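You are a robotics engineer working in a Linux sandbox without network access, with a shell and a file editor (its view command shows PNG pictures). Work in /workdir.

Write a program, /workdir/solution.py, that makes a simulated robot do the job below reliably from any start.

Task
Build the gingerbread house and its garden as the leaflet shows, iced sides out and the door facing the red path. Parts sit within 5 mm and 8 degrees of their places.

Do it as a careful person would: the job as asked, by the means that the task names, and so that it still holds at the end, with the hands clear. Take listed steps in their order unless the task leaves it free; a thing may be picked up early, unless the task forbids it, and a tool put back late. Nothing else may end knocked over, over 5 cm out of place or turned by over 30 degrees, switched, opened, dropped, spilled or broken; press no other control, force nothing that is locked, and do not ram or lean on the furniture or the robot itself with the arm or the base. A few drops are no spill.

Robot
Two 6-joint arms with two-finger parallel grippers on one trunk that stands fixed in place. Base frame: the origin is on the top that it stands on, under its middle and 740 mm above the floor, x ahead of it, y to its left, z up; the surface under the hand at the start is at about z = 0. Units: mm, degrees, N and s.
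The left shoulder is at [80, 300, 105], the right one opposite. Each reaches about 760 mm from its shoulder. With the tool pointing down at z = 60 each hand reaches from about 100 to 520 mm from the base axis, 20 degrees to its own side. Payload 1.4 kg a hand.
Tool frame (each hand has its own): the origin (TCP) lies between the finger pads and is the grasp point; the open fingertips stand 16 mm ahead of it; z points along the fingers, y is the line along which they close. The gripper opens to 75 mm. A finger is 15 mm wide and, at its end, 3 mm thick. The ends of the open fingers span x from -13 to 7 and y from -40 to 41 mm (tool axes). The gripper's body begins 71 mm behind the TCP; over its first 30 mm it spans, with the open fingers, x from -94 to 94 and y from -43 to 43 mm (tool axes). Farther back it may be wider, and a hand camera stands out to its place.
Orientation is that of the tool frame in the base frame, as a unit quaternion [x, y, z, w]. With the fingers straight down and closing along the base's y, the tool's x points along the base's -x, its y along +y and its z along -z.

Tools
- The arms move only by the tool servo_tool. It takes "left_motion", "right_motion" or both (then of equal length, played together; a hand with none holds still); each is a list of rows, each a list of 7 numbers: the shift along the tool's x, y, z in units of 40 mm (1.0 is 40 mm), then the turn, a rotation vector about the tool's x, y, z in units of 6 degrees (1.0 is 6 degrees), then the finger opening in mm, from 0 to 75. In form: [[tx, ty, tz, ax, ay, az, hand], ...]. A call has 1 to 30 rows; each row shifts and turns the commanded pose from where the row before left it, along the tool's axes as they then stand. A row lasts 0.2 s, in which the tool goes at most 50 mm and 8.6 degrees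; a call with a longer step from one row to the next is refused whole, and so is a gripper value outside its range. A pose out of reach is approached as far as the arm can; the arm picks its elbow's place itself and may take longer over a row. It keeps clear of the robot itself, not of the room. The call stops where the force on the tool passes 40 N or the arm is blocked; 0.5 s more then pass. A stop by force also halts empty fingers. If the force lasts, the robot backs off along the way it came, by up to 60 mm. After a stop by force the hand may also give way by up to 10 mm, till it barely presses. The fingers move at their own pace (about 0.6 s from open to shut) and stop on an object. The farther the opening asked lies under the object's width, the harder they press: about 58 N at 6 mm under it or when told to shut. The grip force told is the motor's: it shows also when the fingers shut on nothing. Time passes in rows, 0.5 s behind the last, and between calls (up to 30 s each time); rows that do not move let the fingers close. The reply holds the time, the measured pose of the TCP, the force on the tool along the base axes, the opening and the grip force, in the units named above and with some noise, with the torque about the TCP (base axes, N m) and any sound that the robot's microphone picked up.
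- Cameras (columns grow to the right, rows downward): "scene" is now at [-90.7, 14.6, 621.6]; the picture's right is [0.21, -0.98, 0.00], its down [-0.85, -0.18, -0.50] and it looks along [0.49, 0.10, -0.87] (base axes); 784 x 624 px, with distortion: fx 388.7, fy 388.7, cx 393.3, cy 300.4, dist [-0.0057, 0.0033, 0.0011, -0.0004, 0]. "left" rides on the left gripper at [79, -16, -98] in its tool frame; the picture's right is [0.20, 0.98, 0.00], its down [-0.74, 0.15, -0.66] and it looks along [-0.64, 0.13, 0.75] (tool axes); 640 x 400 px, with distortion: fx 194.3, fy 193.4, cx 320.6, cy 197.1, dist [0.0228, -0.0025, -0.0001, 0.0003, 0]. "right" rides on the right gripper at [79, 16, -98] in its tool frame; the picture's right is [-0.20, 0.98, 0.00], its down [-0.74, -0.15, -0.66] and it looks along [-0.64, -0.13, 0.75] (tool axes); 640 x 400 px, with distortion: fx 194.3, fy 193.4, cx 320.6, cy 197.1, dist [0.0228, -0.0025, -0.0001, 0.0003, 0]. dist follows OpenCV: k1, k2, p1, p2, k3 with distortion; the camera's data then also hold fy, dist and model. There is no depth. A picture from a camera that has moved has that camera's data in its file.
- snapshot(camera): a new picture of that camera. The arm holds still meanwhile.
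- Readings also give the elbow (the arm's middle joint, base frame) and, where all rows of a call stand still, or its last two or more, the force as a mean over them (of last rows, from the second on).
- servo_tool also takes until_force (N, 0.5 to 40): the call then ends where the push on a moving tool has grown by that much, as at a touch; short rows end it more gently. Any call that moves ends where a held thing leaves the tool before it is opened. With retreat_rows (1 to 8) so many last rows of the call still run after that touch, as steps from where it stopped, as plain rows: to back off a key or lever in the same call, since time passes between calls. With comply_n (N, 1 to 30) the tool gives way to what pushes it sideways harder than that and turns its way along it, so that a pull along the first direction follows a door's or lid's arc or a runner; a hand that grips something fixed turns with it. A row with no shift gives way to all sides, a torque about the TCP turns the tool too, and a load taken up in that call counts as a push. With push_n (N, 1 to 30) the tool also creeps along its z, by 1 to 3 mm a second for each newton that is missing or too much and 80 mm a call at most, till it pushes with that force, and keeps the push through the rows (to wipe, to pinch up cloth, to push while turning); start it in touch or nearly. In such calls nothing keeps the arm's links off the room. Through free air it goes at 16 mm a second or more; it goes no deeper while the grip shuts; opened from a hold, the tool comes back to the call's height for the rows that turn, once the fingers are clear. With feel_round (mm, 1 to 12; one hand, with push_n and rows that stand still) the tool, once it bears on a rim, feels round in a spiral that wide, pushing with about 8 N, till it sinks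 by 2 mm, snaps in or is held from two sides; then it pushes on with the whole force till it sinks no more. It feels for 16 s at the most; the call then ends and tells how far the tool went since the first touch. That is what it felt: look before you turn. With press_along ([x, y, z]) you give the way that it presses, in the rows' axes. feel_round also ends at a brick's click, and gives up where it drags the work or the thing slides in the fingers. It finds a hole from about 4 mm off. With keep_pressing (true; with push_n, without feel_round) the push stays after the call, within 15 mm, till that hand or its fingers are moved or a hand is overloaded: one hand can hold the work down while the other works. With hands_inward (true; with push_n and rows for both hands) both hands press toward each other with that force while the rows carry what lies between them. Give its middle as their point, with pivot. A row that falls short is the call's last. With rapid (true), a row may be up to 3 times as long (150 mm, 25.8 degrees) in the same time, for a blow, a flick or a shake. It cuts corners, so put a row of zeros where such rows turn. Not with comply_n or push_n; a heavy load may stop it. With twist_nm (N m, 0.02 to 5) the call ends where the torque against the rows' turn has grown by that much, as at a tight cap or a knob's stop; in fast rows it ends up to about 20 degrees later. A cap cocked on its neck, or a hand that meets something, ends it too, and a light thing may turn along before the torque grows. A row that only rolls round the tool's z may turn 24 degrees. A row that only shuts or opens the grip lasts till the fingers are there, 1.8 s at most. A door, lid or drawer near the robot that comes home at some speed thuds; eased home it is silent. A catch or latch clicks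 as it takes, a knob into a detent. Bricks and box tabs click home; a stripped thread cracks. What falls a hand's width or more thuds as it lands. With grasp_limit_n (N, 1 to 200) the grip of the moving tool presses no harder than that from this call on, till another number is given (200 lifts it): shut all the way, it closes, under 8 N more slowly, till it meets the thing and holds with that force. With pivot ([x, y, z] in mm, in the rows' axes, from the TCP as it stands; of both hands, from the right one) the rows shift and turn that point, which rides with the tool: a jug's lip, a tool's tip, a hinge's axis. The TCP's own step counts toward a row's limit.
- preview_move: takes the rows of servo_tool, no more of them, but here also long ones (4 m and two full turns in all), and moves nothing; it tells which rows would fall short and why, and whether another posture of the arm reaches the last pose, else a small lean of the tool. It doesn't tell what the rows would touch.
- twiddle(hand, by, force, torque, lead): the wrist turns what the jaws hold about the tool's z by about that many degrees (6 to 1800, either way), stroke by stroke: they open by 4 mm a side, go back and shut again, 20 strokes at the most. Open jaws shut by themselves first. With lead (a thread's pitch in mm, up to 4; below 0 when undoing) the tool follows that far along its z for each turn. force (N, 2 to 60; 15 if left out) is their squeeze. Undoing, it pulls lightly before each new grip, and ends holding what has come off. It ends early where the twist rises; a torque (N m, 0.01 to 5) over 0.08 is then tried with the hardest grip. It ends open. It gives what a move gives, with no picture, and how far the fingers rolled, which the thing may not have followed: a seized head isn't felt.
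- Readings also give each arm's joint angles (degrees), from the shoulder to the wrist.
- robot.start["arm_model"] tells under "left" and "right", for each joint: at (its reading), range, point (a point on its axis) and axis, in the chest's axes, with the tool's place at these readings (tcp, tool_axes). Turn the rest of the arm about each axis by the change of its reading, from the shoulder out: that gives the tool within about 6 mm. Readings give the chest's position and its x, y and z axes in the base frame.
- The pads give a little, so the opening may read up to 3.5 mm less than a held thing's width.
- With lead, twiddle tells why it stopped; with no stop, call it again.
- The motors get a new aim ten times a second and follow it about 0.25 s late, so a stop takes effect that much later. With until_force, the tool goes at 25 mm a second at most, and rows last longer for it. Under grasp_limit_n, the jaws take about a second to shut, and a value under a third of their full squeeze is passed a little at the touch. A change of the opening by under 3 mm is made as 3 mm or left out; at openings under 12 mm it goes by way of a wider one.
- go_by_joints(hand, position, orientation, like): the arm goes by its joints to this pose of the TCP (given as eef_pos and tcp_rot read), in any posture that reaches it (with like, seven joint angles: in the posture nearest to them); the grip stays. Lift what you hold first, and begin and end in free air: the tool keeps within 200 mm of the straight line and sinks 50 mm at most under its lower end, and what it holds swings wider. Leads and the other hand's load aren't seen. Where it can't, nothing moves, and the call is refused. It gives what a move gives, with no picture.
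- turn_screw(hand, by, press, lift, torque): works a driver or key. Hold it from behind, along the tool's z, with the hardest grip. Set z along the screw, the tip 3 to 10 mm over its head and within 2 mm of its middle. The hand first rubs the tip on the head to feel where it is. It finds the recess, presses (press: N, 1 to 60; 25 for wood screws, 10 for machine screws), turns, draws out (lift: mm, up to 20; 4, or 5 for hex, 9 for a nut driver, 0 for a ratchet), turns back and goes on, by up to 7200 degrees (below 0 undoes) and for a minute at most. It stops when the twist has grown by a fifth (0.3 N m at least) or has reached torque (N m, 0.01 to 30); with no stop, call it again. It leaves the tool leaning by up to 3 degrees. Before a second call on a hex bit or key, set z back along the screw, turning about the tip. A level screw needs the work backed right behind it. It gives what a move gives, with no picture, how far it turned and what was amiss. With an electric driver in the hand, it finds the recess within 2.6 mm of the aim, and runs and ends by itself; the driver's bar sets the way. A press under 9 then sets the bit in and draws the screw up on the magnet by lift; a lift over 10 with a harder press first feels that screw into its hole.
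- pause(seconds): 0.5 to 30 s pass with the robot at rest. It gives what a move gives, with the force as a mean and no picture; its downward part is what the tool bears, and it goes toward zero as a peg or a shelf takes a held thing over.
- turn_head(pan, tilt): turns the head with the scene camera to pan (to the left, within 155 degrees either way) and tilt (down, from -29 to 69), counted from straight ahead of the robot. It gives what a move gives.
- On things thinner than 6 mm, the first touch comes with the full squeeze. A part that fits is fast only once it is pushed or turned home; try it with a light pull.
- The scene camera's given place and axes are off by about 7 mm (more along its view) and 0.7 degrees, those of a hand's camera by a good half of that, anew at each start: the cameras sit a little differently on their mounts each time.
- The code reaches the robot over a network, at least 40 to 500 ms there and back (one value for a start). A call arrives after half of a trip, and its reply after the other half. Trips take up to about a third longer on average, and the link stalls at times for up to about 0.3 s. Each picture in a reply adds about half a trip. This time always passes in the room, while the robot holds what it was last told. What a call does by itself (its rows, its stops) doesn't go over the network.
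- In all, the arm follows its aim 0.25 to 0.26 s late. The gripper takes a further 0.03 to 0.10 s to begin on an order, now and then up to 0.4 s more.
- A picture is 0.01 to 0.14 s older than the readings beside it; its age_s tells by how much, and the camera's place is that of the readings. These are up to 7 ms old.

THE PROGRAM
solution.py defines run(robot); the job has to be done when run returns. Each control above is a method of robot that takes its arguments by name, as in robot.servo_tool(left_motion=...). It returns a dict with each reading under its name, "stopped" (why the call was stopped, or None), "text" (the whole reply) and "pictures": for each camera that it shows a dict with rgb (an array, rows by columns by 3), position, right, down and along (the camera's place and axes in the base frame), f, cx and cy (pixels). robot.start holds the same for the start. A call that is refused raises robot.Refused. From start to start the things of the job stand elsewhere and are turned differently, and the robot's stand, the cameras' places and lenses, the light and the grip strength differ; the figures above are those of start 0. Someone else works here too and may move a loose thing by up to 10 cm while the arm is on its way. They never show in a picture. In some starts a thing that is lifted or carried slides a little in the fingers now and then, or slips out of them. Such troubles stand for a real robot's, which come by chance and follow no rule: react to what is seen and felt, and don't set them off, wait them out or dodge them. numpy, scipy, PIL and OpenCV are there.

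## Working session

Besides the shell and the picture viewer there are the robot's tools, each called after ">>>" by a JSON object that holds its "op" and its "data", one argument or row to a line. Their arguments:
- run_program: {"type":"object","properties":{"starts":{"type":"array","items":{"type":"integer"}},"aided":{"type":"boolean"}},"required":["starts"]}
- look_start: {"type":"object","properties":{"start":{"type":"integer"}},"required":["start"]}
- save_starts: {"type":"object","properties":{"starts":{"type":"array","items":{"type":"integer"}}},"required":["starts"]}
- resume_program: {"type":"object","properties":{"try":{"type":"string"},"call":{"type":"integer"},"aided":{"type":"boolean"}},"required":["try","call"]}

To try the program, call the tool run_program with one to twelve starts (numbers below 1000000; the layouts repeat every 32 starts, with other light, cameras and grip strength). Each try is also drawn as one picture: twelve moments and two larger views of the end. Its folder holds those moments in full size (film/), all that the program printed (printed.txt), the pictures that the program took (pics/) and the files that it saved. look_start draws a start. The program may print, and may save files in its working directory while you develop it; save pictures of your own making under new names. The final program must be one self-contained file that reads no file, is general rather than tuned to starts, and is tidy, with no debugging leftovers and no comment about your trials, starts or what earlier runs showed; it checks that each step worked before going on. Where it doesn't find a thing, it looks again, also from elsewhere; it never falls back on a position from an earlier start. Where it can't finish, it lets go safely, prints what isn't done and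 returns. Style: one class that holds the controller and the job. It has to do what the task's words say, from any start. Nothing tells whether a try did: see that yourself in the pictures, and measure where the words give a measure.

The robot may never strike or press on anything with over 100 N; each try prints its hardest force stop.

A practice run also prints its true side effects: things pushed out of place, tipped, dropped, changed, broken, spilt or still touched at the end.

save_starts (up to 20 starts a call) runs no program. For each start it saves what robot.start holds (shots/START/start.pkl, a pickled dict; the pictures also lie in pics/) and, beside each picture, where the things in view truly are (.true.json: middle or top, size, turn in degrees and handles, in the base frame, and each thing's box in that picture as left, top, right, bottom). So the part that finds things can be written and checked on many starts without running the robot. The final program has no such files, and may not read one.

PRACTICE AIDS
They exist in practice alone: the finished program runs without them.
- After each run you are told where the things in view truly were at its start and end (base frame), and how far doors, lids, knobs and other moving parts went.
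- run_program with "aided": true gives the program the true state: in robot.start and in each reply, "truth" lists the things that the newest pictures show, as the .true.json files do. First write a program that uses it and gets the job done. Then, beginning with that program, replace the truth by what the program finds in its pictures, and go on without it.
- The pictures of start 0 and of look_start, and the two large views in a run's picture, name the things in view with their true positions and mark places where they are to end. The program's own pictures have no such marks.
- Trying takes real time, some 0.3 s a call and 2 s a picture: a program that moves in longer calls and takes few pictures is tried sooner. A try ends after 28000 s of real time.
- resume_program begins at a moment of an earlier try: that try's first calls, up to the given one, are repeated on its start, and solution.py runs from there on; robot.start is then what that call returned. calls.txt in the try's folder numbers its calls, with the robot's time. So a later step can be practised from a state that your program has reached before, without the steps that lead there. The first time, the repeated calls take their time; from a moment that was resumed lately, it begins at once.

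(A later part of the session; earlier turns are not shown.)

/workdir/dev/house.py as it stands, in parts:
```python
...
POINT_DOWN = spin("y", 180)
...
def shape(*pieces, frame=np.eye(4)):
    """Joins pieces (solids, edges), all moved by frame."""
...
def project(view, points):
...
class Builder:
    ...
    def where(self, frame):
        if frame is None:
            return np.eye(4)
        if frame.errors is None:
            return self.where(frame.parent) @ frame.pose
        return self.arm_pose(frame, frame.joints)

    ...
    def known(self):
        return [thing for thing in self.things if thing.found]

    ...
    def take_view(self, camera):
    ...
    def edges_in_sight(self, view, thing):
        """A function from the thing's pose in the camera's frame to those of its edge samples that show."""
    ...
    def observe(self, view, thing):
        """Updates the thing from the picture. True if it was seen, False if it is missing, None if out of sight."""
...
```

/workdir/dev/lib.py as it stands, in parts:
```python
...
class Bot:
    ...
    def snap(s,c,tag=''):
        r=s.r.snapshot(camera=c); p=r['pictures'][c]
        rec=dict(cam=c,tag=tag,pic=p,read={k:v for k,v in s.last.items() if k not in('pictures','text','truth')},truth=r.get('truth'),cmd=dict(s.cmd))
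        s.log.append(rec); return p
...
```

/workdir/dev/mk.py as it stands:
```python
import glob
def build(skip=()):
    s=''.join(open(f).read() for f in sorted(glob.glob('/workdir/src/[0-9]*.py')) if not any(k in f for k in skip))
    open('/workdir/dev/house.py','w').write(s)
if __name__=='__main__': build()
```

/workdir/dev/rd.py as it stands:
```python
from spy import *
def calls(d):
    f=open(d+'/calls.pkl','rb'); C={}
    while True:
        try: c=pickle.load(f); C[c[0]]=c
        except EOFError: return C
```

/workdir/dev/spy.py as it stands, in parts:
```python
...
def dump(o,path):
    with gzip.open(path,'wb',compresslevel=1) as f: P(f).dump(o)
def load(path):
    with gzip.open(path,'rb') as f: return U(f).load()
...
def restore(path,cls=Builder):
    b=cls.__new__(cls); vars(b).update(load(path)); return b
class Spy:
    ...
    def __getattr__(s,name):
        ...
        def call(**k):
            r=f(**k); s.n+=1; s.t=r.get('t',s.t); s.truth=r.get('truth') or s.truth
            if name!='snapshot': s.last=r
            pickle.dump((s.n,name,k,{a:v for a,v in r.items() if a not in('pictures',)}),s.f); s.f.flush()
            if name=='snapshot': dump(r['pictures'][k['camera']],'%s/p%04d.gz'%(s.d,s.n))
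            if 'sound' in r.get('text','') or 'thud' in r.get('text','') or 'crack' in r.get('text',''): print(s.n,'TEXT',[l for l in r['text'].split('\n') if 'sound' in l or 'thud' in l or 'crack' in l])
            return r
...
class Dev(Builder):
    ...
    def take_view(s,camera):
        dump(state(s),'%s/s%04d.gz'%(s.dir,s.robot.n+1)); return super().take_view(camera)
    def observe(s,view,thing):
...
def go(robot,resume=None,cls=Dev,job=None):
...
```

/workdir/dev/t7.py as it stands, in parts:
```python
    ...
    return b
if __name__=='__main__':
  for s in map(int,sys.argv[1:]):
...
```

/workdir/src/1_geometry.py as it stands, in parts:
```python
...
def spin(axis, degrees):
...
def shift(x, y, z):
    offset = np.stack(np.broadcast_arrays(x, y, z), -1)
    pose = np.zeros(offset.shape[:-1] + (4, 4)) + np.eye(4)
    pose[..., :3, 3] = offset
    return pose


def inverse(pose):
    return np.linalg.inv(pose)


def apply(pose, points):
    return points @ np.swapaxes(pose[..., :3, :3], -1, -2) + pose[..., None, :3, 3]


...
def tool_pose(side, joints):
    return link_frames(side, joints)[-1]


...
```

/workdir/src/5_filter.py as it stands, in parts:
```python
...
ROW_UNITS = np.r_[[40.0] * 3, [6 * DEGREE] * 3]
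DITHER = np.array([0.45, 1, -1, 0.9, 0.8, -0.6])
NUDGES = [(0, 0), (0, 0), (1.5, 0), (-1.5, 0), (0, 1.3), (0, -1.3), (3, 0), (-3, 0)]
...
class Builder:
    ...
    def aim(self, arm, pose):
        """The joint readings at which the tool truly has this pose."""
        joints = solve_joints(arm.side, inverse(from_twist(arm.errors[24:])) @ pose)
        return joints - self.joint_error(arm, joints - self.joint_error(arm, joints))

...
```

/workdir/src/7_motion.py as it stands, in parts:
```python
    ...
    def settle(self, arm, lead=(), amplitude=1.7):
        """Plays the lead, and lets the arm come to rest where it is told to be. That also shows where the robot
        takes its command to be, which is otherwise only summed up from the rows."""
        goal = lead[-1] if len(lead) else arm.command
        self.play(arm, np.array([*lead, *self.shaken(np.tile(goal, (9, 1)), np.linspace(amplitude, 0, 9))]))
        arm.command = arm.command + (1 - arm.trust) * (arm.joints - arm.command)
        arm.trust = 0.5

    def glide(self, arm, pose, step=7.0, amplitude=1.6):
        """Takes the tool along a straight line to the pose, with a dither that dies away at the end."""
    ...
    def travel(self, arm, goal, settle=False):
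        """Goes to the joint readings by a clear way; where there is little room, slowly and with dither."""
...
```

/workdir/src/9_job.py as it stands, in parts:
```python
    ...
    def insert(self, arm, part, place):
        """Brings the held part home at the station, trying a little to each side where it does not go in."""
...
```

>>> {"op": "resume_program", "data": {
  "try": "runs/013_start4",
  "call": 178,
  "aided": true
}}

```text
start 4: the program ran to its end; ended at 522 s after 56 calls; force stops 0; side effects: ginger lolly orange is still touched; picture: runs/014_start4/film.png
truly, at the start (base frame, mm): snow board middle [353.0, -136.0, 9.0], turned -90.0 degrees; front gable middle [402.0, 274.0, 68.0], turned -4.0 degrees; side wall middle [392.0, 147.0, 40.0], turned -4.0 degrees; roof panel middle [243.0, -95.0, 30.0], turned 76.0 degrees; lower tree half middle [457.0, -339.0, 39.0], turned 0.0 degrees; upper tree half middle [457.0, -467.0, 45.0], turned 0.0 degrees; garden fence middle [381.0, -339.0, 27.0], turned 0.0 degrees; back gable middle [397.0, 211.0, 68.0], turned -4.0 degrees; side wall middle [387.0, 84.0, 40.0], turned -4.0 degrees; roof panel middle [249.0, 255.0, 29.0], turned -94.0 degrees; lower tree half middle [457.0, -403.0, 39.0], turned 0.0 degrees; upper tree half middle [457.0, -531.0, 45.0], turned 0.0 degrees; garden fence middle [381.0, -403.0, 27.0], turned 0.0 degrees; gingerbread man middle [381.0, -467.0, 37.0], turned 0.0 degrees; candy stick middle [235.0, -435.0, 26.0], turned -90.0 degrees; red lollipop middle [343.0, -648.0, 8.0], turned 87.0 degrees
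truly, at the end (base frame, mm): snow board middle [353.0, -136.0, 9.0], turned -90.0 degrees; front gable middle [321.0, -136.0, 70.0], turned -90.0 degrees; side wall middle [382.0, -84.0, 42.0], turned -180.0 degrees; roof panel middle [151.0, -55.0, 13.0], turned 75.0 degrees; lower tree half middle [457.0, -339.0, 39.0], turned 0.0 degrees; upper tree half middle [457.0, -467.0, 45.0], turned 0.0 degrees; garden fence middle [381.0, -339.0, 27.0], turned 0.0 degrees; back gable middle [440.0, -137.0, 70.0], turned 90.0 degrees; side wall middle [382.0, -188.0, 42.0], turned 0.0 degrees; roof panel middle [249.0, 255.0, 29.0], turned -95.0 degrees; lower tree half middle [457.0, -403.0, 39.0], turned 0.0 degrees; upper tree half middle [457.0, -531.0, 45.0], turned 0.0 degrees; garden fence middle [381.0, -403.0, 27.0], turned 0.0 degrees; gingerbread man middle [381.0, -467.0, 37.0], turned 0.0 degrees; candy stick middle [235.0, -435.0, 26.0], turned -90.0 degrees; red lollipop middle [343.0, -648.0, 8.0], turned 87.0 degrees
LOG /workdir/logs/30142556_3835
178 t389 MOVE orange lollipop [  81.  -138.1    7.1]
191 t430 plan orange lollipop right cost 12.0 0.2s
234 t521 TROUBLE the orange lollipop does not go in
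Traceback (most recent call last):
  File "/workdir/dev/spy.py", line 73, in go
    try: (job or (lambda b: b.build()))(b)
         ~~~~~~~~~~~~~~~~~~~~~~~~~~~~~~^^^
  File "solution.py", line 5, in job
    for seat in b.seats[4:]: b.fill(seat)
                             ~~~~~~^^^^^^
  File "/workdir/dev/house.py", line 1686, in fill
    self.move_part(part, seat)
    ~~~~~~~~~~~~~~^^^^^^^^^^^^
  File "/workdir/dev/spy.py", line 60, in move_part
    try: return super().move_part(part,*a,**k)
                ~~~~~~~~~~~~~~~~~^^^^^^^^^^^^^
  File "/workdir/dev/house.py", line 1665, in move_part
    self.insert(arm, part, place)
    ~~~~~~~~~~~^^^^^^^^^^^^^^^^^^
  File "/workdir/dev/house.py", line 1635, in insert
    raise Trouble(f"the {part.name} does not go in")
house.Trouble: the orange lollipop does not go in

234 t521 END real 145 cpu 9
```

```bash
cd /workdir; cat > dev/lg.sh <<'EOF'
#!/bin/bash
# lg.sh logdir from to : compact log
d=$(ls -d /workdir/logs/*$1* | tail -1)
awk -v a=$2 -v b=$3 '$1+0>=a && $1+0<=b' $d/log.txt | grep -v " jaws True" | sed -E 's/ +/ /g; s/ sd \[.*//; s/ play//; s/\[ /[/g; s/ \]/]/g' | tr -d "'" | cut -c1-140
EOF
chmod +x dev/lg.sh; dev/lg.sh 3835 178 212
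cat > dev/sh.py <<'EOF'
# sh.py logid calls... : pictures with the model overlaid (after-fit state if available)
from rd import *
import glob
from lib import sheet
def logdir(k): return sorted(glob.glob('/workdir/logs/*%s*'%k))[-1]
def viewat(d,n,after=False):
    b=restore('%s/s%04d.gz'%(d,n)); pic=load('%s/p%04d.gz'%(d,n))
    class R:
        def snapshot(s,camera): return {'pictures':{camera:pic}}
    b.robot=R(); name=calls(d)[n][2]['camera']; v=b.take_view(b.scene if name=='scene' else b.arms[name].camera)
    return b,v,pic
def overlay(b,v,pic,things,s=2,crop=None,pts=True):
    im=cv2.resize(np.asarray(pic['rgb'],np.uint8),None,fx=s,fy=s,interpolation=cv2.INTER_CUBIC)
    for t in things if pts else ():
        pose=inverse(b.where(v.camera))@b.where(t); e=b.edges_in_sight(v,t)(pose)
        for p in project(v,apply(pose,e['point'])):
            x,y=np.round((p+.5)*s-.5).astype(int); im[max(y-1,0):y+1,max(x-1,0):x+1]=(0,255,0) if t is not b.board else (0,160,255)
    if crop: x0,y0,x1,y1=crop; im=im[int(y0*s):int(y1*s),int(x0*s):int(x1*s)]
    return im if v.camera is b.scene else im[::-1,::-1]
def grid(ims,cols,path='/tmp/v.png'):
    h=max(i.shape[0] for i in ims); w=max(i.shape[1] for i in ims); G=np.zeros((h*((len(ims)-1)//cols+1),w*cols,3),np.uint8)
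    for k,i in enumerate(ims): G[k//cols*h:k//cols*h+i.shape[0],k%cols*w:k%cols*w+i.shape[1]]=i
    cv2.imwrite(path,G[...,::-1])
if __name__=='__main__':
    d=logdir(sys.argv[1]); ims=[]; opt={a.split('=')[0]:eval(a.split('=')[1]) for a in sys.argv[2:] if '=' in a}
    for n in [int(a) for a in sys.argv[2:] if '=' not in a]:
        b,v,pic=viewat(d,n)
        if opt.get('fit',1):
            for t in [b.board]+[a.held for a in b.arms.values() if a.held]: b.observe(v,t)
        im=np.ascontiguousarray(overlay(b,v,pic,b.known(),opt.get('s',2),opt.get('crop',(200,80,440,260)),opt.get('pts',1))); cv2.putText(im,str(n),(4,16),0,.55,(255,255,0),2); ims.append(im)
    grid(ims,opt.get('cols',2))
EOF
cd dev; python sh.py 3835 198 200 204 233 s=2.5
```

```text
178 t389 MOVE orange lollipop [81. -138.1 7.1]
 179 travel park left 22 at [222.6 481.3 222.1] lag [6.5 0.4 -2.9] F [2.4 1.8 2.7] w 19.3 
 181 travel face right 31 at [31.1 -109.2 88.2] lag [3. 1.7 2.1] F [-0.2 0.1 0.3] w 18.9 
 183 travel face right 30 at [129. -123.2 61.5] lag [-0.1 3.1 4.1] F [-1.4 0.6 1.9] w 18.9 
 184 see right orange lollipop True [n105 q0.65 e23, n108 q0.70 e31] d [-1.6 -4.5 -1.5 5.4 0.6 3.1]
 185 travel face right 29 at [46.2 -111.5 59.3] lag [2.9 0.4 3.2] F [-1.6 -0.8 2.5] w 18.9 
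 186 see right orange lollipop False [n108 q0.51 e9, n110 q0.54 e15] d [0. 0. 0. 0. 0. 0.]
 188 travel face right 33 at [111.7 -167.8 56.3] lag [-0.8 2. 2.] F [1.6 1.7 1.3] w 18.9 
 189 see right orange lollipop True [n104 q0.65 e19, n109 q0.68 e29] d [-3.6 -3.5 -2.4 -2.4 8.9 0.6]
 190 travel face right 4 at [132.1 -134.4 63.1] lag [1.5 1. 0.9] F [-1.5 2.4 2.3] w 18.9 
 191 see right orange lollipop True [n110 q0.64 e26, n111 q0.67 e30] d [1. 0.2 -1.1 -0.6 -0.1 -0.4]
191 t430 plan orange lollipop right cost 12.0 0.2s
 192 settle travel right 24 at [87.1 -114. 50.4] lag [0.3 1. -1.5] F [0.2 1.1 -0.4] w 42.9 
 193 see right orange lollipop True [n94 q0.61 e19, n97 q0.64 e23] d [-0.2 -1. -1.2 0.6 0.2 0.1]
 194 glide pick right 11 at [85.9 -113.4 20.] lag [-0.1 1.6 1.4] F [0.1 0.6 0.9] w 42.9 
 195 see right orange lollipop True [n102 q0.59 e19, n107 q0.66 e27] d [-2.8 0.2 -0.2 -0.9 -6.9 -0.]
 196 glide pick right 10 at [86.3 -111.7 19.5] lag [-0.1 2.3 3.9] F [0.9 0.7 3.2] w 42.9 
 197 grip pick right 1 at [86.1 -111.7 19.5] lag [-0.3 2.3 3.9] F [0.9 1.4 1.4] w 21.1 
 198 glide pick right 12 at [86.7 -111. 34.] lag [-0. 0.7 -1.4] F [-0.7 0.6 -0.3] w 21.1 
 199 see right orange lollipop True [n80 q0.63 e18, n81 q0.65 e20] d [-0. 0. -0.4 0.3 1.5 0.2]
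 201 settle travel right 33 at [418.2 -32.1 97.5] lag [-0.6 0.5 -1.4] F [-0.6 0.1 0.3] w 21.1 
 202 see right board True [n48 q0.85 e22, n47 q0.84 e21] d [0.3 -1. 0.1 -0. 0. -0.2]
 202 see right orange lollipop True [n80 q0.56 e12, n84 q0.62 e19] d [0.1 -0.1 -0.2 1. -3.1 -0.3]
 203 glide insert right 8 at [420.1 -32.7 86.4] lag [0.5 0.3 1.4] F [1.6 1.3 -0.5] w 21.1 
 204 see right board True [n70 q0.85 e31, n71 q0.83 e31] d [0.5 -0. -0.2 0. -0. -0.]
 204 see right orange lollipop True [n81 q0.57 e14, n85 q0.61 e18] d [0.2 0. -0.1 0.1 0.1 0.8]
 205 glide insert right 7 at [420.4 -33. 85.7] lag [1.1 -0.2 3.7] F [0.4 -0.2 0.5] w 21.1 
 206 glide insert right 12 at [419.4 -32.7 77.1] lag [0.1 0.1 3.] F [-0.7 0. 0.4] w 21.1 
 206 height 8.1 of 11.0 [0.2 0. 8.1 0.1 -0.4 0.]
 207 glide insert right 8 at [418.3 -34.4 81.9] lag [-1.1 -1.6 -3.1] F [-1.4 -1.3 -2.1] w 21.1 
 208 see right board True [n74 q0.87 e35, n73 q0.87 e34] d [-0.4 0.5 -0. 0.1 -0. -0.]
 208 see right orange lollipop False [n81 q0.51 e9, n82 q0.52 e10] d [0. -0. 0. -0. 0. 0.]
 209 glide insert right 7 at [420. -32.8 83.9] lag [1. -0.1 1.9] F [0. -0.5 0.] w 21.1 
 210 glide insert right 12 at [419.5 -32.4 78.] lag [0.5 0.3 3.9] F [-0.9 1.3 0.] w 21.1 
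 210 height 9.0 of 11.0 [0.5 0.3 9. -0. -0.2 0.]
 211 glide insert right 8 at [419.2 -34.2 82.5] lag [0.1 -1.5 -2.6] F [1.8 1.2 -1.] w 21.1 
 212 see right board True [n75 q0.86 e35, n75 q0.87 e35] d [0.2 -0.4 0.1 -0. -0. -0.]
 212 see right orange lollipop False [n81 q0.52 e9, n82 q0.54 e11] d [-0. 0. 0. -0. -0. 0.]Traceback (most recent call last):
  File "/workdir/dev/sh.py", line 27, in <module>
    b,v,pic=viewat(d,n)
            ~~~~~~^^^^^
  File "/workdir/dev/sh.py", line 7, in viewat
    b=restore('%s/s%04d.gz'%(d,n)); pic=load('%s/p%04d.gz'%(d,n))
  File "/workdir/dev/spy.py", line 21, in restore
    b=cls.__new__(cls); vars(b).update(load(path)); return b
                                       ~~~~^^^^^^
  File "/workdir/dev/spy.py", line 18, in load
    with gzip.open(path,'rb') as f: return U(f).load()
         ~~~~~~~~~^^^^^^^^^^^
    binary_file = GzipFile(filename, gz_mode, compresslevel)
    fileobj = self.myfileobj = builtins.open(filename, mode or 'rb')
                               ~~~~~~~~~~~~~^^^^^^^^^^^^^^^^^^^^^^^^
FileNotFoundError: [Errno 2] No such file or directory: '/workdir/logs/30142556_3835/s0198.gz'
```

```bash
cd /workdir/dev; python sh.py 3835 184 189 195 199 204 232 s=2 "crop=(180,70,440,270)" cols=3
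```

```text
(no output)
```

View /tmp/v.png

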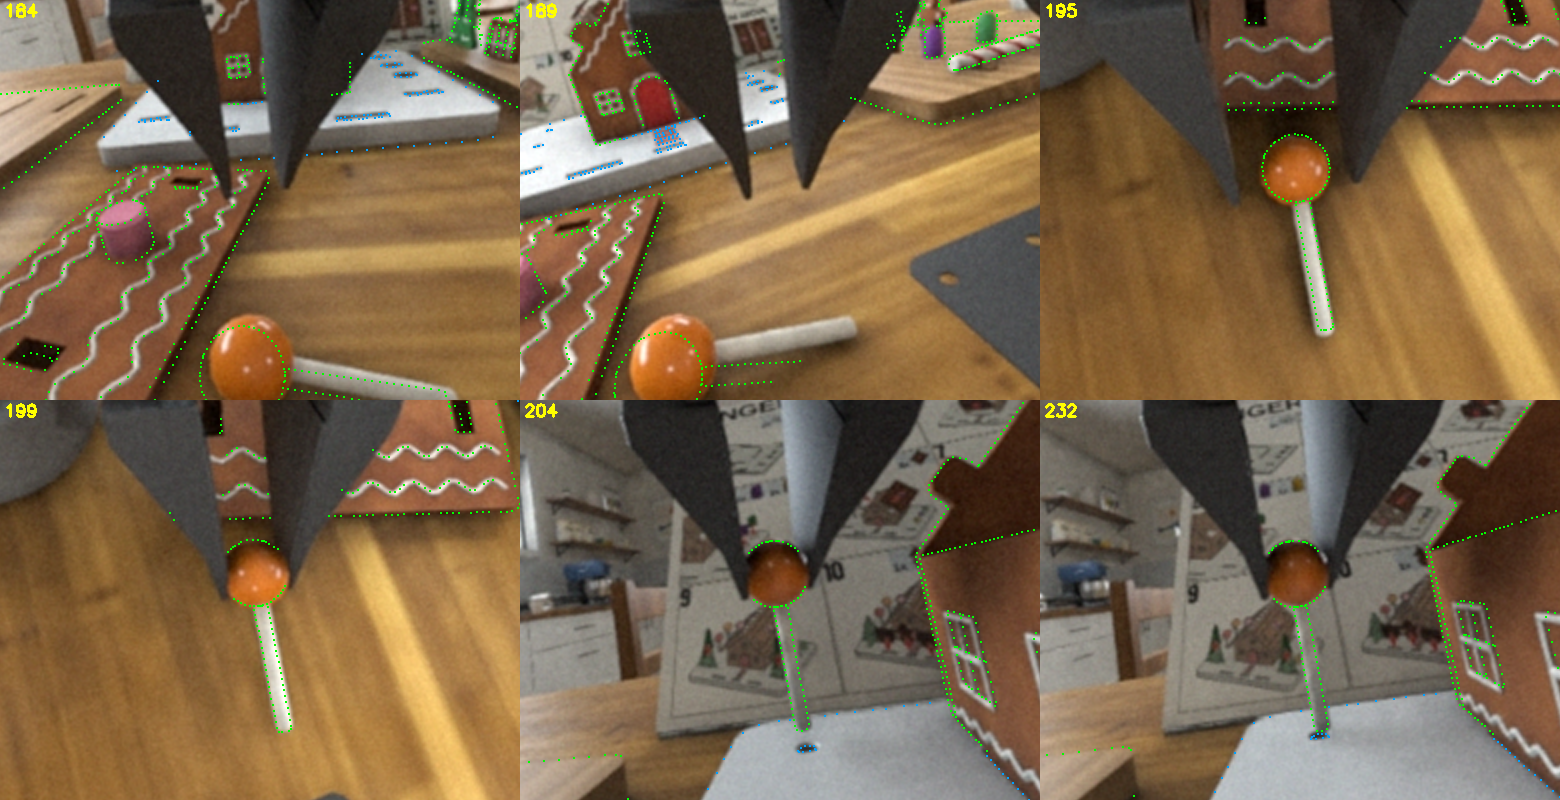

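```bash
cd /workdir; sed -i 's/DITHER = np.array(\[0.45, 1, -1, 0.9, 0.8, -0.6\])/DITHER = np.array([0.5, 1, -1, 0.9, 0.8, 0.7])/' src/5_filter.py; (cd dev; python mk.py); cat > solution.py <<'EOF'
import sys; sys.path.insert(0,'/workdir/dev')
from spy import *
def run(robot):
    def job(b):
        out=[]
        for arm in b.arms.values():
            b.glide(arm, shift(-15, 0, 45) @ b.where(arm) @ spin("y", -15))
            for pos,tilt in (((400,250*arm.side,200),55),((300,330*arm.side,170),15)):
                T=shift(*pos)@spin('y',-tilt)@POINT_DOWN
                b.travel(arm,b.aim(arm,T)); arm.trust=0; b.settle(arm,amplitude=2.6); b.settle(arm,amplitude=2.4)
                for A in (1.4,2.0,2.6):
                    for d in ((3,4,-8),(0,0,0)):
                        q=arm.command; b.glide(arm,shift(*d)@T,amplitude=A)
                        out.append((arm.name,tilt,A,arm.command-q,arm.joints-arm.command,tool_pose(arm.side,arm.joints)[:3,3]-tool_pose(arm.side,arm.command)[:3,3]))
        pickle.dump(out,open('out.pkl','wb'))
    go(robot,job=job)
EOF
```

```text
(no output)
```

>>> {"op": "run_program", "data": {
  "starts": [0,1,3,4],
  "aided": true
}}

```text
start 0: the program ran to its end; ended at 97 s after 38 calls; force stops 0; side effects: none; picture: runs/015_start0/film.png
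truly, at the start (base frame, mm): snow board middle [360.0, 160.0, 9.0], turned -88.0 degrees; front gable middle [387.0, 574.0, 68.0], turned 3.0 degrees; side wall middle [394.0, 448.0, 40.0], turned 3.0 degrees; roof panel middle [220.0, 268.0, 26.0], turned -75.0 degrees; lower tree half middle [457.0, -39.0, 39.0], turned 0.0 degrees; upper tree half middle [457.0, -167.0, 45.0], turned 0.0 degrees; garden fence middle [381.0, -39.0, 27.0], turned 0.0 degrees; back gable middle [391.0, 512.0, 68.0], turned 3.0 degrees; side wall middle [398.0, 384.0, 40.0], turned 3.0 degrees; roof panel middle [261.0, 616.0, 26.0], turned -175.0 degrees; lower tree half middle [457.0, -103.0, 39.0], turned 0.0 degrees; upper tree half middle [457.0, -231.0, 45.0], turned 0.0 degrees; garden fence middle [381.0, -103.0, 27.0], turned 0.0 degrees; gingerbread man middle [381.0, -167.0, 37.0], turned 0.0 degrees; candy stick middle [235.0, -135.0, 26.0], turned -90.0 degrees; red lollipop middle [171.0, -137.0, 8.0], turned 142.0 degrees
truly, at the end (base frame, mm): snow board middle [360.0, 160.0, 9.0], turned -88.0 degrees; front gable middle [387.0, 574.0, 68.0], turned 3.0 degrees; side wall middle [394.0, 448.0, 40.0], turned 3.0 degrees; roof panel middle [220.0, 268.0, 26.0], turned -75.0 degrees; lower tree half middle [457.0, -39.0, 39.0], turned 0.0 degrees; upper tree half middle [457.0, -167.0, 45.0], turned 0.0 degrees; garden fence middle [381.0, -39.0, 27.0], turned 0.0 degrees; back gable middle [391.0, 512.0, 68.0], turned 3.0 degrees; side wall middle [398.0, 384.0, 40.0], turned 3.0 degrees; roof panel middle [261.0, 616.0, 26.0], turned -175.0 degrees; lower tree half middle [457.0, -103.0, 39.0], turned 0.0 degrees; upper tree half middle [457.0, -231.0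, 45.0], turned 0.0 degrees; garden fence middle [381.0, -103.0, 27.0], turned 0.0 degrees; gingerbread man middle [381.0, -167.0, 37.0], turned 0.0 degrees; candy stick middle [235.0, -135.0, 26.0], turned -90.0 degrees; red lollipop middle [171.0, -137.0, 8.0], turned 142.0 degrees
LOG /workdir/logs/30143048_3942
38 t97 END real 74 cpu 1

start 1: the program ran to its end; ended at 96 s after 38 calls; force stops 0; side effects: none; picture: runs/015_start1/film.png
truly, at the start (base frame, mm): snow board middle [308.0, 167.0, 9.0], turned -93.0 degrees; front gable middle [416.0, 550.0, 68.0], turned -3.0 degrees; side wall middle [409.0, 424.0, 40.0], turned -3.0 degrees; roof panel middle [236.0, 312.0, 30.0], turned -133.0 degrees; lower tree half middle [457.0, -39.0, 39.0], turned 0.0 degrees; upper tree half middle [457.0, -167.0, 45.0], turned 0.0 degrees; garden fence middle [381.0, -39.0, 27.0], turned 0.0 degrees; back gable middle [412.0, 488.0, 68.0], turned -3.0 degrees; side wall middle [405.0, 360.0, 40.0], turned -3.0 degrees; roof panel middle [216.0, 613.0, 26.0], turned -135.0 degrees; lower tree half middle [457.0, -103.0, 39.0], turned 0.0 degrees; upper tree half middle [457.0, -231.0, 45.0], turned 0.0 degrees; garden fence middle [381.0, -103.0, 27.0], turned 0.0 degrees; gingerbread man middle [381.0, -167.0, 37.0], turned 0.0 degrees; candy stick middle [235.0, -135.0, 26.0], turned -90.0 degrees; red lollipop middle [427.0, -279.0, 16.0], turned -35.0 degrees
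truly, at the end (base frame, mm): snow board middle [308.0, 167.0, 9.0], turned -93.0 degrees; front gable middle [416.0, 550.0, 68.0], turned -3.0 degrees; side wall middle [409.0, 424.0, 40.0], turned -3.0 degrees; roof panel middle [236.0, 312.0, 30.0], turned -133.0 degrees; lower tree half middle [457.0, -39.0, 39.0], turned 0.0 degrees; upper tree half middle [457.0, -167.0, 45.0], turned 0.0 degrees; garden fence middle [381.0, -39.0, 27.0], turned 0.0 degrees; back gable middle [412.0, 488.0, 68.0], turned -3.0 degrees; side wall middle [405.0, 360.0, 40.0], turned -3.0 degrees; roof panel middle [216.0, 613.0, 26.0], turned -135.0 degrees; lower tree half middle [457.0, -103.0, 39.0], turned 0.0 degrees; upper tree half middle [457.0, -231.0, 45.0], turned 0.0 degrees; garden fence middle [381.0, -103.0, 27.0], turned 0.0 degrees; gingerbread man middle [381.0, -167.0, 37.0], turned 0.0 degrees; candy stick middle [235.0, -135.0, 26.0], turned -90.0 degrees; red lollipop middle [427.0, -279.0, 16.0], turned -35.0 degrees
LOG /workdir/logs/30143048_3954
38 t96 END real 73 cpu 1

start 3: the program ran to its end; ended at 85 s after 38 calls; force stops 0; side effects: none; picture: runs/015_start3/film.png
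truly, at the start (base frame, mm): snow board middle [345.0, 160.0, 9.0], turned -90.0 degrees; front gable middle [408.0, 548.0, 68.0], turned 3.0 degrees; side wall middle [414.0, 421.0, 40.0], turned 3.0 degrees; roof panel middle [391.0, 87.0, 31.0], turned 176.0 degrees; lower tree half middle [457.0, -39.0, 39.0], turned 0.0 degrees; upper tree half middle [457.0, -167.0, 45.0], turned 0.0 degrees; garden fence middle [381.0, -39.0, 27.0], turned 0.0 degrees; back gable middle [411.0, 485.0, 68.0], turned 3.0 degrees; side wall middle [417.0, 357.0, 40.0], turned 3.0 degrees; roof panel middle [224.0, 536.0, 29.0], turned -100.0 degrees; lower tree half middle [457.0, -103.0, 39.0], turned 0.0 degrees; upper tree half middle [457.0, -231.0, 45.0], turned 0.0 degrees; garden fence middle [381.0, -103.0, 27.0], turned 0.0 degrees; gingerbread man middle [381.0, -167.0, 37.0], turned 0.0 degrees; candy stick middle [235.0, -135.0, 26.0], turned -90.0 degrees; red lollipop middle [553.0, -143.0, 8.0], turned 130.0 degrees
truly, at the end (base frame, mm): snow board middle [345.0, 160.0, 9.0], turned -90.0 degrees; front gable middle [408.0, 548.0, 68.0], turned 3.0 degrees; side wall middle [414.0, 421.0, 40.0], turned 3.0 degrees; roof panel middle [391.0, 87.0, 31.0], turned 176.0 degrees; lower tree half middle [457.0, -39.0, 39.0], turned 0.0 degrees; upper tree half middle [457.0, -167.0, 45.0], turned 0.0 degrees; garden fence middle [381.0, -39.0, 27.0], turned 0.0 degrees; back gable middle [411.0, 485.0, 68.0], turned 3.0 degrees; side wall middle [417.0, 357.0, 40.0], turned 3.0 degrees; roof panel middle [224.0, 536.0, 29.0], turned -100.0 degrees; lower tree half middle [457.0, -103.0, 39.0], turned 0.0 degrees; upper tree half middle [457.0, -231.0,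 45.0], turned 0.0 degrees; garden fence middle [381.0, -103.0, 27.0], turned 0.0 degrees; gingerbread man middle [381.0, -167.0, 37.0], turned 0.0 degrees; candy stick middle [235.0, -135.0, 26.0], turned -90.0 degrees; red lollipop middle [553.0, -143.0, 8.0], turned 130.0 degrees
LOG /workdir/logs/30143048_3946
38 t85 END real 63 cpu 1

start 4: the program ran to its end; ended at 90 s after 38 calls; force stops 0; side effects: none; picture: runs/015_start4/film.png
truly, at the start (base frame, mm): snow board middle [353.0, -136.0, 9.0], turned -90.0 degrees; front gable middle [402.0, 274.0, 68.0], turned -4.0 degrees; side wall middle [392.0, 147.0, 40.0], turned -4.0 degrees; roof panel middle [243.0, -95.0, 30.0], turned 76.0 degrees; lower tree half middle [457.0, -339.0, 39.0], turned 0.0 degrees; upper tree half middle [457.0, -467.0, 45.0], turned 0.0 degrees; garden fence middle [381.0, -339.0, 27.0], turned 0.0 degrees; back gable middle [397.0, 211.0, 68.0], turned -4.0 degrees; side wall middle [387.0, 84.0, 40.0], turned -4.0 degrees; roof panel middle [249.0, 255.0, 29.0], turned -94.0 degrees; lower tree half middle [457.0, -403.0, 39.0], turned 0.0 degrees; upper tree half middle [457.0, -531.0, 45.0], turned 0.0 degrees; garden fence middle [381.0, -403.0, 27.0], turned 0.0 degrees; gingerbread man middle [381.0, -467.0, 37.0], turned 0.0 degrees; candy stick middle [235.0, -435.0, 26.0], turned -90.0 degrees; red lollipop middle [343.0, -648.0, 8.0], turned 87.0 degrees
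truly, at the end (base frame, mm): snow board middle [353.0, -136.0, 9.0], turned -90.0 degrees; front gable middle [402.0, 274.0, 68.0], turned -4.0 degrees; side wall middle [392.0, 147.0, 40.0], turned -4.0 degrees; roof panel middle [243.0, -95.0, 30.0], turned 76.0 degrees; lower tree half middle [457.0, -339.0, 39.0], turned 0.0 degrees; upper tree half middle [457.0, -467.0, 45.0], turned 0.0 degrees; garden fence middle [381.0, -339.0, 27.0], turned 0.0 degrees; back gable middle [397.0, 211.0, 68.0], turned -4.0 degrees; side wall middle [387.0, 84.0, 40.0], turned -4.0 degrees; roof panel middle [249.0, 255.0, 29.0], turned -94.0 degrees; lower tree half middle [457.0, -403.0, 39.0], turned 0.0 degrees; upper tree half middle [457.0, -531.0, 45.0], turned 0.0 degrees; garden fence middle [381.0, -403.0, 27.0], turned 0.0 degrees; gingerbread man middle [381.0, -467.0, 37.0], turned 0.0 degrees; candy stick middle [235.0, -435.0, 26.0], turned -90.0 degrees; red lollipop middle [343.0, -648.0, 8.0], turned 87.0 degrees
LOG /workdir/logs/30143047_3934
38 t90 END real 67 cpu 1
```

```bash
cd /workdir; python - <<'EOF'
import pickle,glob,numpy as np
np.set_printoptions(precision=2,suppress=True,linewidth=200)
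for f in sorted(glob.glob('runs/01[5-9]*/out.pkl')):
    o=pickle.load(open(f,'rb')); print(f)
    for h in ('left','right'):
        for A in (1.4,2.0,2.6):
            r=[x for x in o if x[0]==h and x[2]==A]
            print(h,A,'lag along',np.mean([-np.sign(x[3])*x[4] for x in r],0),'rms',np.sqrt(np.mean([x[4]**2 for x in r],0)),'mm',np.array([np.linalg.norm(x[5]) for x in r]))
EOF
```

```text
runs/015_start0/out.pkl
left 1.4 lag along [ 0.05 -0.03  0.26  0.06  0.03  0.04] rms [0.09 0.14 0.3  0.15 0.09 0.06] mm [1.09 3.27 1.27 0.9 ]
left 2.0 lag along [0.1  0.01 0.04 0.02 0.06 0.04] rms [0.13 0.14 0.1  0.14 0.18 0.09] mm [0.87 0.45 1.31 0.39]
left 2.6 lag along [-0.02 -0.03  0.07  0.01 -0.03  0.04] rms [0.1  0.09 0.17 0.13 0.17 0.08] mm [0.58 1.51 0.39 0.48]
right 1.4 lag along [ 0.12 -0.11  0.2   0.12  0.05  0.01] rms [0.16 0.19 0.22 0.15 0.1  0.03] mm [0.39 1.5  1.   1.38]
right 2.0 lag along [0.07 0.02 0.06 0.05 0.17 0.09] rms [0.22 0.16 0.19 0.09 0.3  0.13] mm [1.51 1.12 0.9  1.01]
right 2.6 lag along [-0.02 -0.02 -0.07 -0.11  0.03  0.11] rms [0.2  0.12 0.15 0.11 0.2  0.14] mm [1.74 0.83 0.39 1.14]
runs/015_start1/out.pkl
left 1.4 lag along [ 0.06  0.08  0.24 -0.   -0.02 -0.06] rms [0.17 0.11 0.28 0.1  0.22 0.15] mm [2.12 3.02 2.14 1.15]
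left 2.0 lag along [ 0.09  0.14  0.07 -0.07  0.03  0.02] rms [0.18 0.2  0.25 0.13 0.33 0.16] mm [1.1  2.66 1.93 0.79]
left 2.6 lag along [-0.    0.05 -0.07 -0.18 -0.08 -0.03] rms [0.07 0.1  0.26 0.24 0.26 0.22] mm [1.67 1.72 1.24 0.93]
right 1.4 lag along [ 0.06  0.    0.23  0.06 -0.08  0.04] rms [0.11 0.14 0.31 0.21 0.12 0.2 ] mm [1.51 2.78 0.92 1.89]
right 2.0 lag along [0.13 0.09 0.05 0.09 0.07 0.04] rms [0.22 0.16 0.19 0.18 0.13 0.11] mm [0.99 1.91 0.9  1.31]
right 2.6 lag along [ 0.05  0.05 -0.04  0.    0.08  0.04] rms [0.13 0.09 0.17 0.1  0.09 0.2 ] mm [1.39 1.88 0.16 0.52]
runs/015_start3/out.pkl
left 1.4 lag along [ 0.03  0.09  0.17 -0.03 -0.01 -0.01] rms [0.16 0.14 0.25 0.06 0.05 0.15] mm [0.91 3.11 1.97 1.23]
left 2.0 lag along [ 0.03  0.09 -0.07 -0.   -0.03  0.09] rms [0.19 0.14 0.13 0.11 0.1  0.13] mm [0.65 0.94 1.56 1.23]
left 2.6 lag along [-0.03  0.06  0.02 -0.02 -0.08 -0.03] rms [0.15 0.12 0.09 0.08 0.12 0.06] mm [1.   1.31 0.88 1.08]
right 1.4 lag along [0.14 0.09 0.16 0.01 0.03 0.01] rms [0.15 0.1  0.22 0.16 0.08 0.15] mm [2.7  1.15 1.11 1.68]
right 2.0 lag along [ 0.02  0.03  0.03  0.04 -0.06  0.07] rms [0.07 0.08 0.16 0.07 0.07 0.13] mm [2.12 1.62 0.43 0.76]
right 2.6 lag along [ 0.07 -0.04 -0.03 -0.04  0.01  0.06] rms [0.15 0.07 0.12 0.09 0.1  0.13] mm [0.51 1.3  1.26 0.74]
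runs/015_start4/out.pkl
left 1.4 lag along [ 0.03  0.03  0.13  0.02 -0.06  0.09] rms [0.11 0.16 0.23 0.14 0.09 0.23] mm [1.09 1.58 0.45 1.65]
left 2.0 lag along [ 0.04  0.05 -0.02  0.03  0.04  0.06] rms [0.06 0.19 0.28 0.19 0.1  0.19] mm [1.87 1.04 0.93 1.07]
left 2.6 lag along [-0.04  0.07 -0.03 -0.03 -0.02 -0.01] rms [0.09 0.24 0.29 0.13 0.08 0.21] mm [1.78 0.91 0.8  0.85]
right 1.4 lag along [ 0.07  0.05  0.22  0.06  0.05 -0.01] rms [0.08 0.09 0.23 0.15 0.16 0.12] mm [2.31 1.79 1.19 1.47]
right 2.0 lag along [-0.06 -0.02  0.08 -0.06 -0.04 -0.06] rms [0.18 0.17 0.13 0.09 0.11 0.09] mm [2.68 1.94 0.97 1.25]
right 2.6 lag along [-0.   -0.01  0.01 -0.04  0.05 -0.01] rms [0.15 0.15 0.09 0.13 0.14 0.12] mm [0.95 1.48 0.82 1.41]
```

```bash
cd /workdir; dev/lg.sh 3835 205 240 | grep -E "height|12 at|see right or" ; grep -E "see right orange" logs/*3835/log.txt | sed -E 's/ +/ /g; s/\[.n.*\] d//' | head -9
```

```text
 206 glide insert right 12 at [419.4 -32.7 77.1] lag [0.1 0.1 3.] F [-0.7 0. 0.4] w 21.1 
 206 height 8.1 of 11.0 [0.2 0. 8.1 0.1 -0.4 0.]
 208 see right orange lollipop False [n81 q0.51 e9, n82 q0.52 e10] d [0. -0. 0. -0. 0. 0.]
 210 glide insert right 12 at [419.5 -32.4 78.] lag [0.5 0.3 3.9] F [-0.9 1.3 0.] w 21.1 
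 210 height 9.0 of 11.0 [0.5 0.3 9. -0. -0.2 0.]
 212 see right orange lollipop False [n81 q0.52 e9, n82 q0.54 e11] d [-0. 0. 0. -0. -0. 0.]
 214 glide insert right 12 at [420.9 -32.8 78.] lag [0.3 0. 4.] F [-0.2 0.5 -0.6] w 21.1 
 214 height 9.1 of 11.0 [1.9 -0. 9.1 0. -0.3 -0.2]
 216 see right orange lollipop True [n80 q0.52 e9, n82 q0.53 e11] d [0.2 0. -0. 0.1 0.4 1.5]
 218 glide insert right 12 at [417.7 -31.5 79.8] lag [0.5 1.2 5.8] F [-0.1 0. 1.2] w 21.1 
 218 height 10.9 of 11.0 [-0.9 1.1 10.9 0.2 -0.7 -0.1]
 220 see right orange lollipop False [n81 q0.51 e9, n83 q0.48 e4] d [0. 0. 0. 0. 0. 0.]
 222 glide insert right 12 at [419. -29.4 79.9] lag [0.3 2.1 5.9] F [-0.3 -1.6 -0.4] w 21.1 
 222 height 11.1 of 11.0 [0.3 3.4 11.1 0.4 -0.7 -0.1]
 224 see right orange lollipop False [n80 q0.52 e9, n81 q0.48 e3] d [0. 0. -0. 0. 0. 0.]
 226 glide insert right 12 at [420. -32.7 78.] lag [1.1 1.3 4.1] F [0.4 0.5 0.9] w 21.1 
 226 height 9.2 of 11.0 [1.1 -0. 9.2 0.1 -0.4 -0.1]
 228 see right orange lollipop True [n80 q0.53 e10, n81 q0.53 e10] d [0.2 0. 0. 0.1 0.2 0.8]
 230 glide insert right 12 at [422.6 -31.6 79.7] lag [1.1 1.1 5.7] F [-1.3 -0.8 0.3] w 21.1 
 230 height 10.9 of 11.0 [4.1 1.1 10.9 0.4 -0.7 -0.1]
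 232 see right orange lollipop False [n80 q0.52 e9, n80 q0.45 e1] d [-0. 0. 0. -0. -0. 0.]
 234 glide insert right 12 at [416.5 -31.2 79.7] lag [1. 1.8 5.7] F [0.2 -1.1 0.4] w 21.1 
 234 height 10.9 of 11.0 [-2. 1.8 10.9 0.3 -0.8 -0.1]
 184 see right orange lollipop True  [-1.6 -4.5 -1.5 5.4 0.6 3.1] sd [0.4 0.5 0.2 1. 0.8 3.4]
 186 see right orange lollipop False  [0. 0. 0. 0. 0. 0.] sd [0.9 1.4 1.2 1. 0.9 3.4]
 189 see right orange lollipop True  [-3.6 -3.5 -2.4 -2.4 8.9 0.6] sd [0.5 0.4 0.2 1. 1.1 3.7]
 191 see right orange lollipop True  [ 1. 0.2 -1.1 -0.6 -0.1 -0.4] sd [0.4 0.2 0.2 0.5 0.8 3. ]
 193 see right orange lollipop True  [-0.2 -1. -1.2 0.6 0.2 0.1] sd [0.7 0.2 0.2 0.3 0.6 2.9]
 195 see right orange lollipop True  [-2.8 0.2 -0.2 -0.9 -6.9 -0. ] sd [0.7 0.2 0.2 0.4 2.1 4.5]
 199 see right orange lollipop True  [-0. 0. -0.4 0.3 1.5 0.2] sd [0.6 0.1 0.1 0.3 1.2 4.6]
 202 see right orange lollipop True  [ 0.1 -0.1 -0.2 1. -3.1 -0.3] sd [0.8 0.2 0.2 0.3 1.3 4.6]
 204 see right orange lollipop True  [ 0.2 0. -0.1 0.1 0.1 0.8] sd [0.7 0.1 0.1 0.2 1.1 4.4]
```

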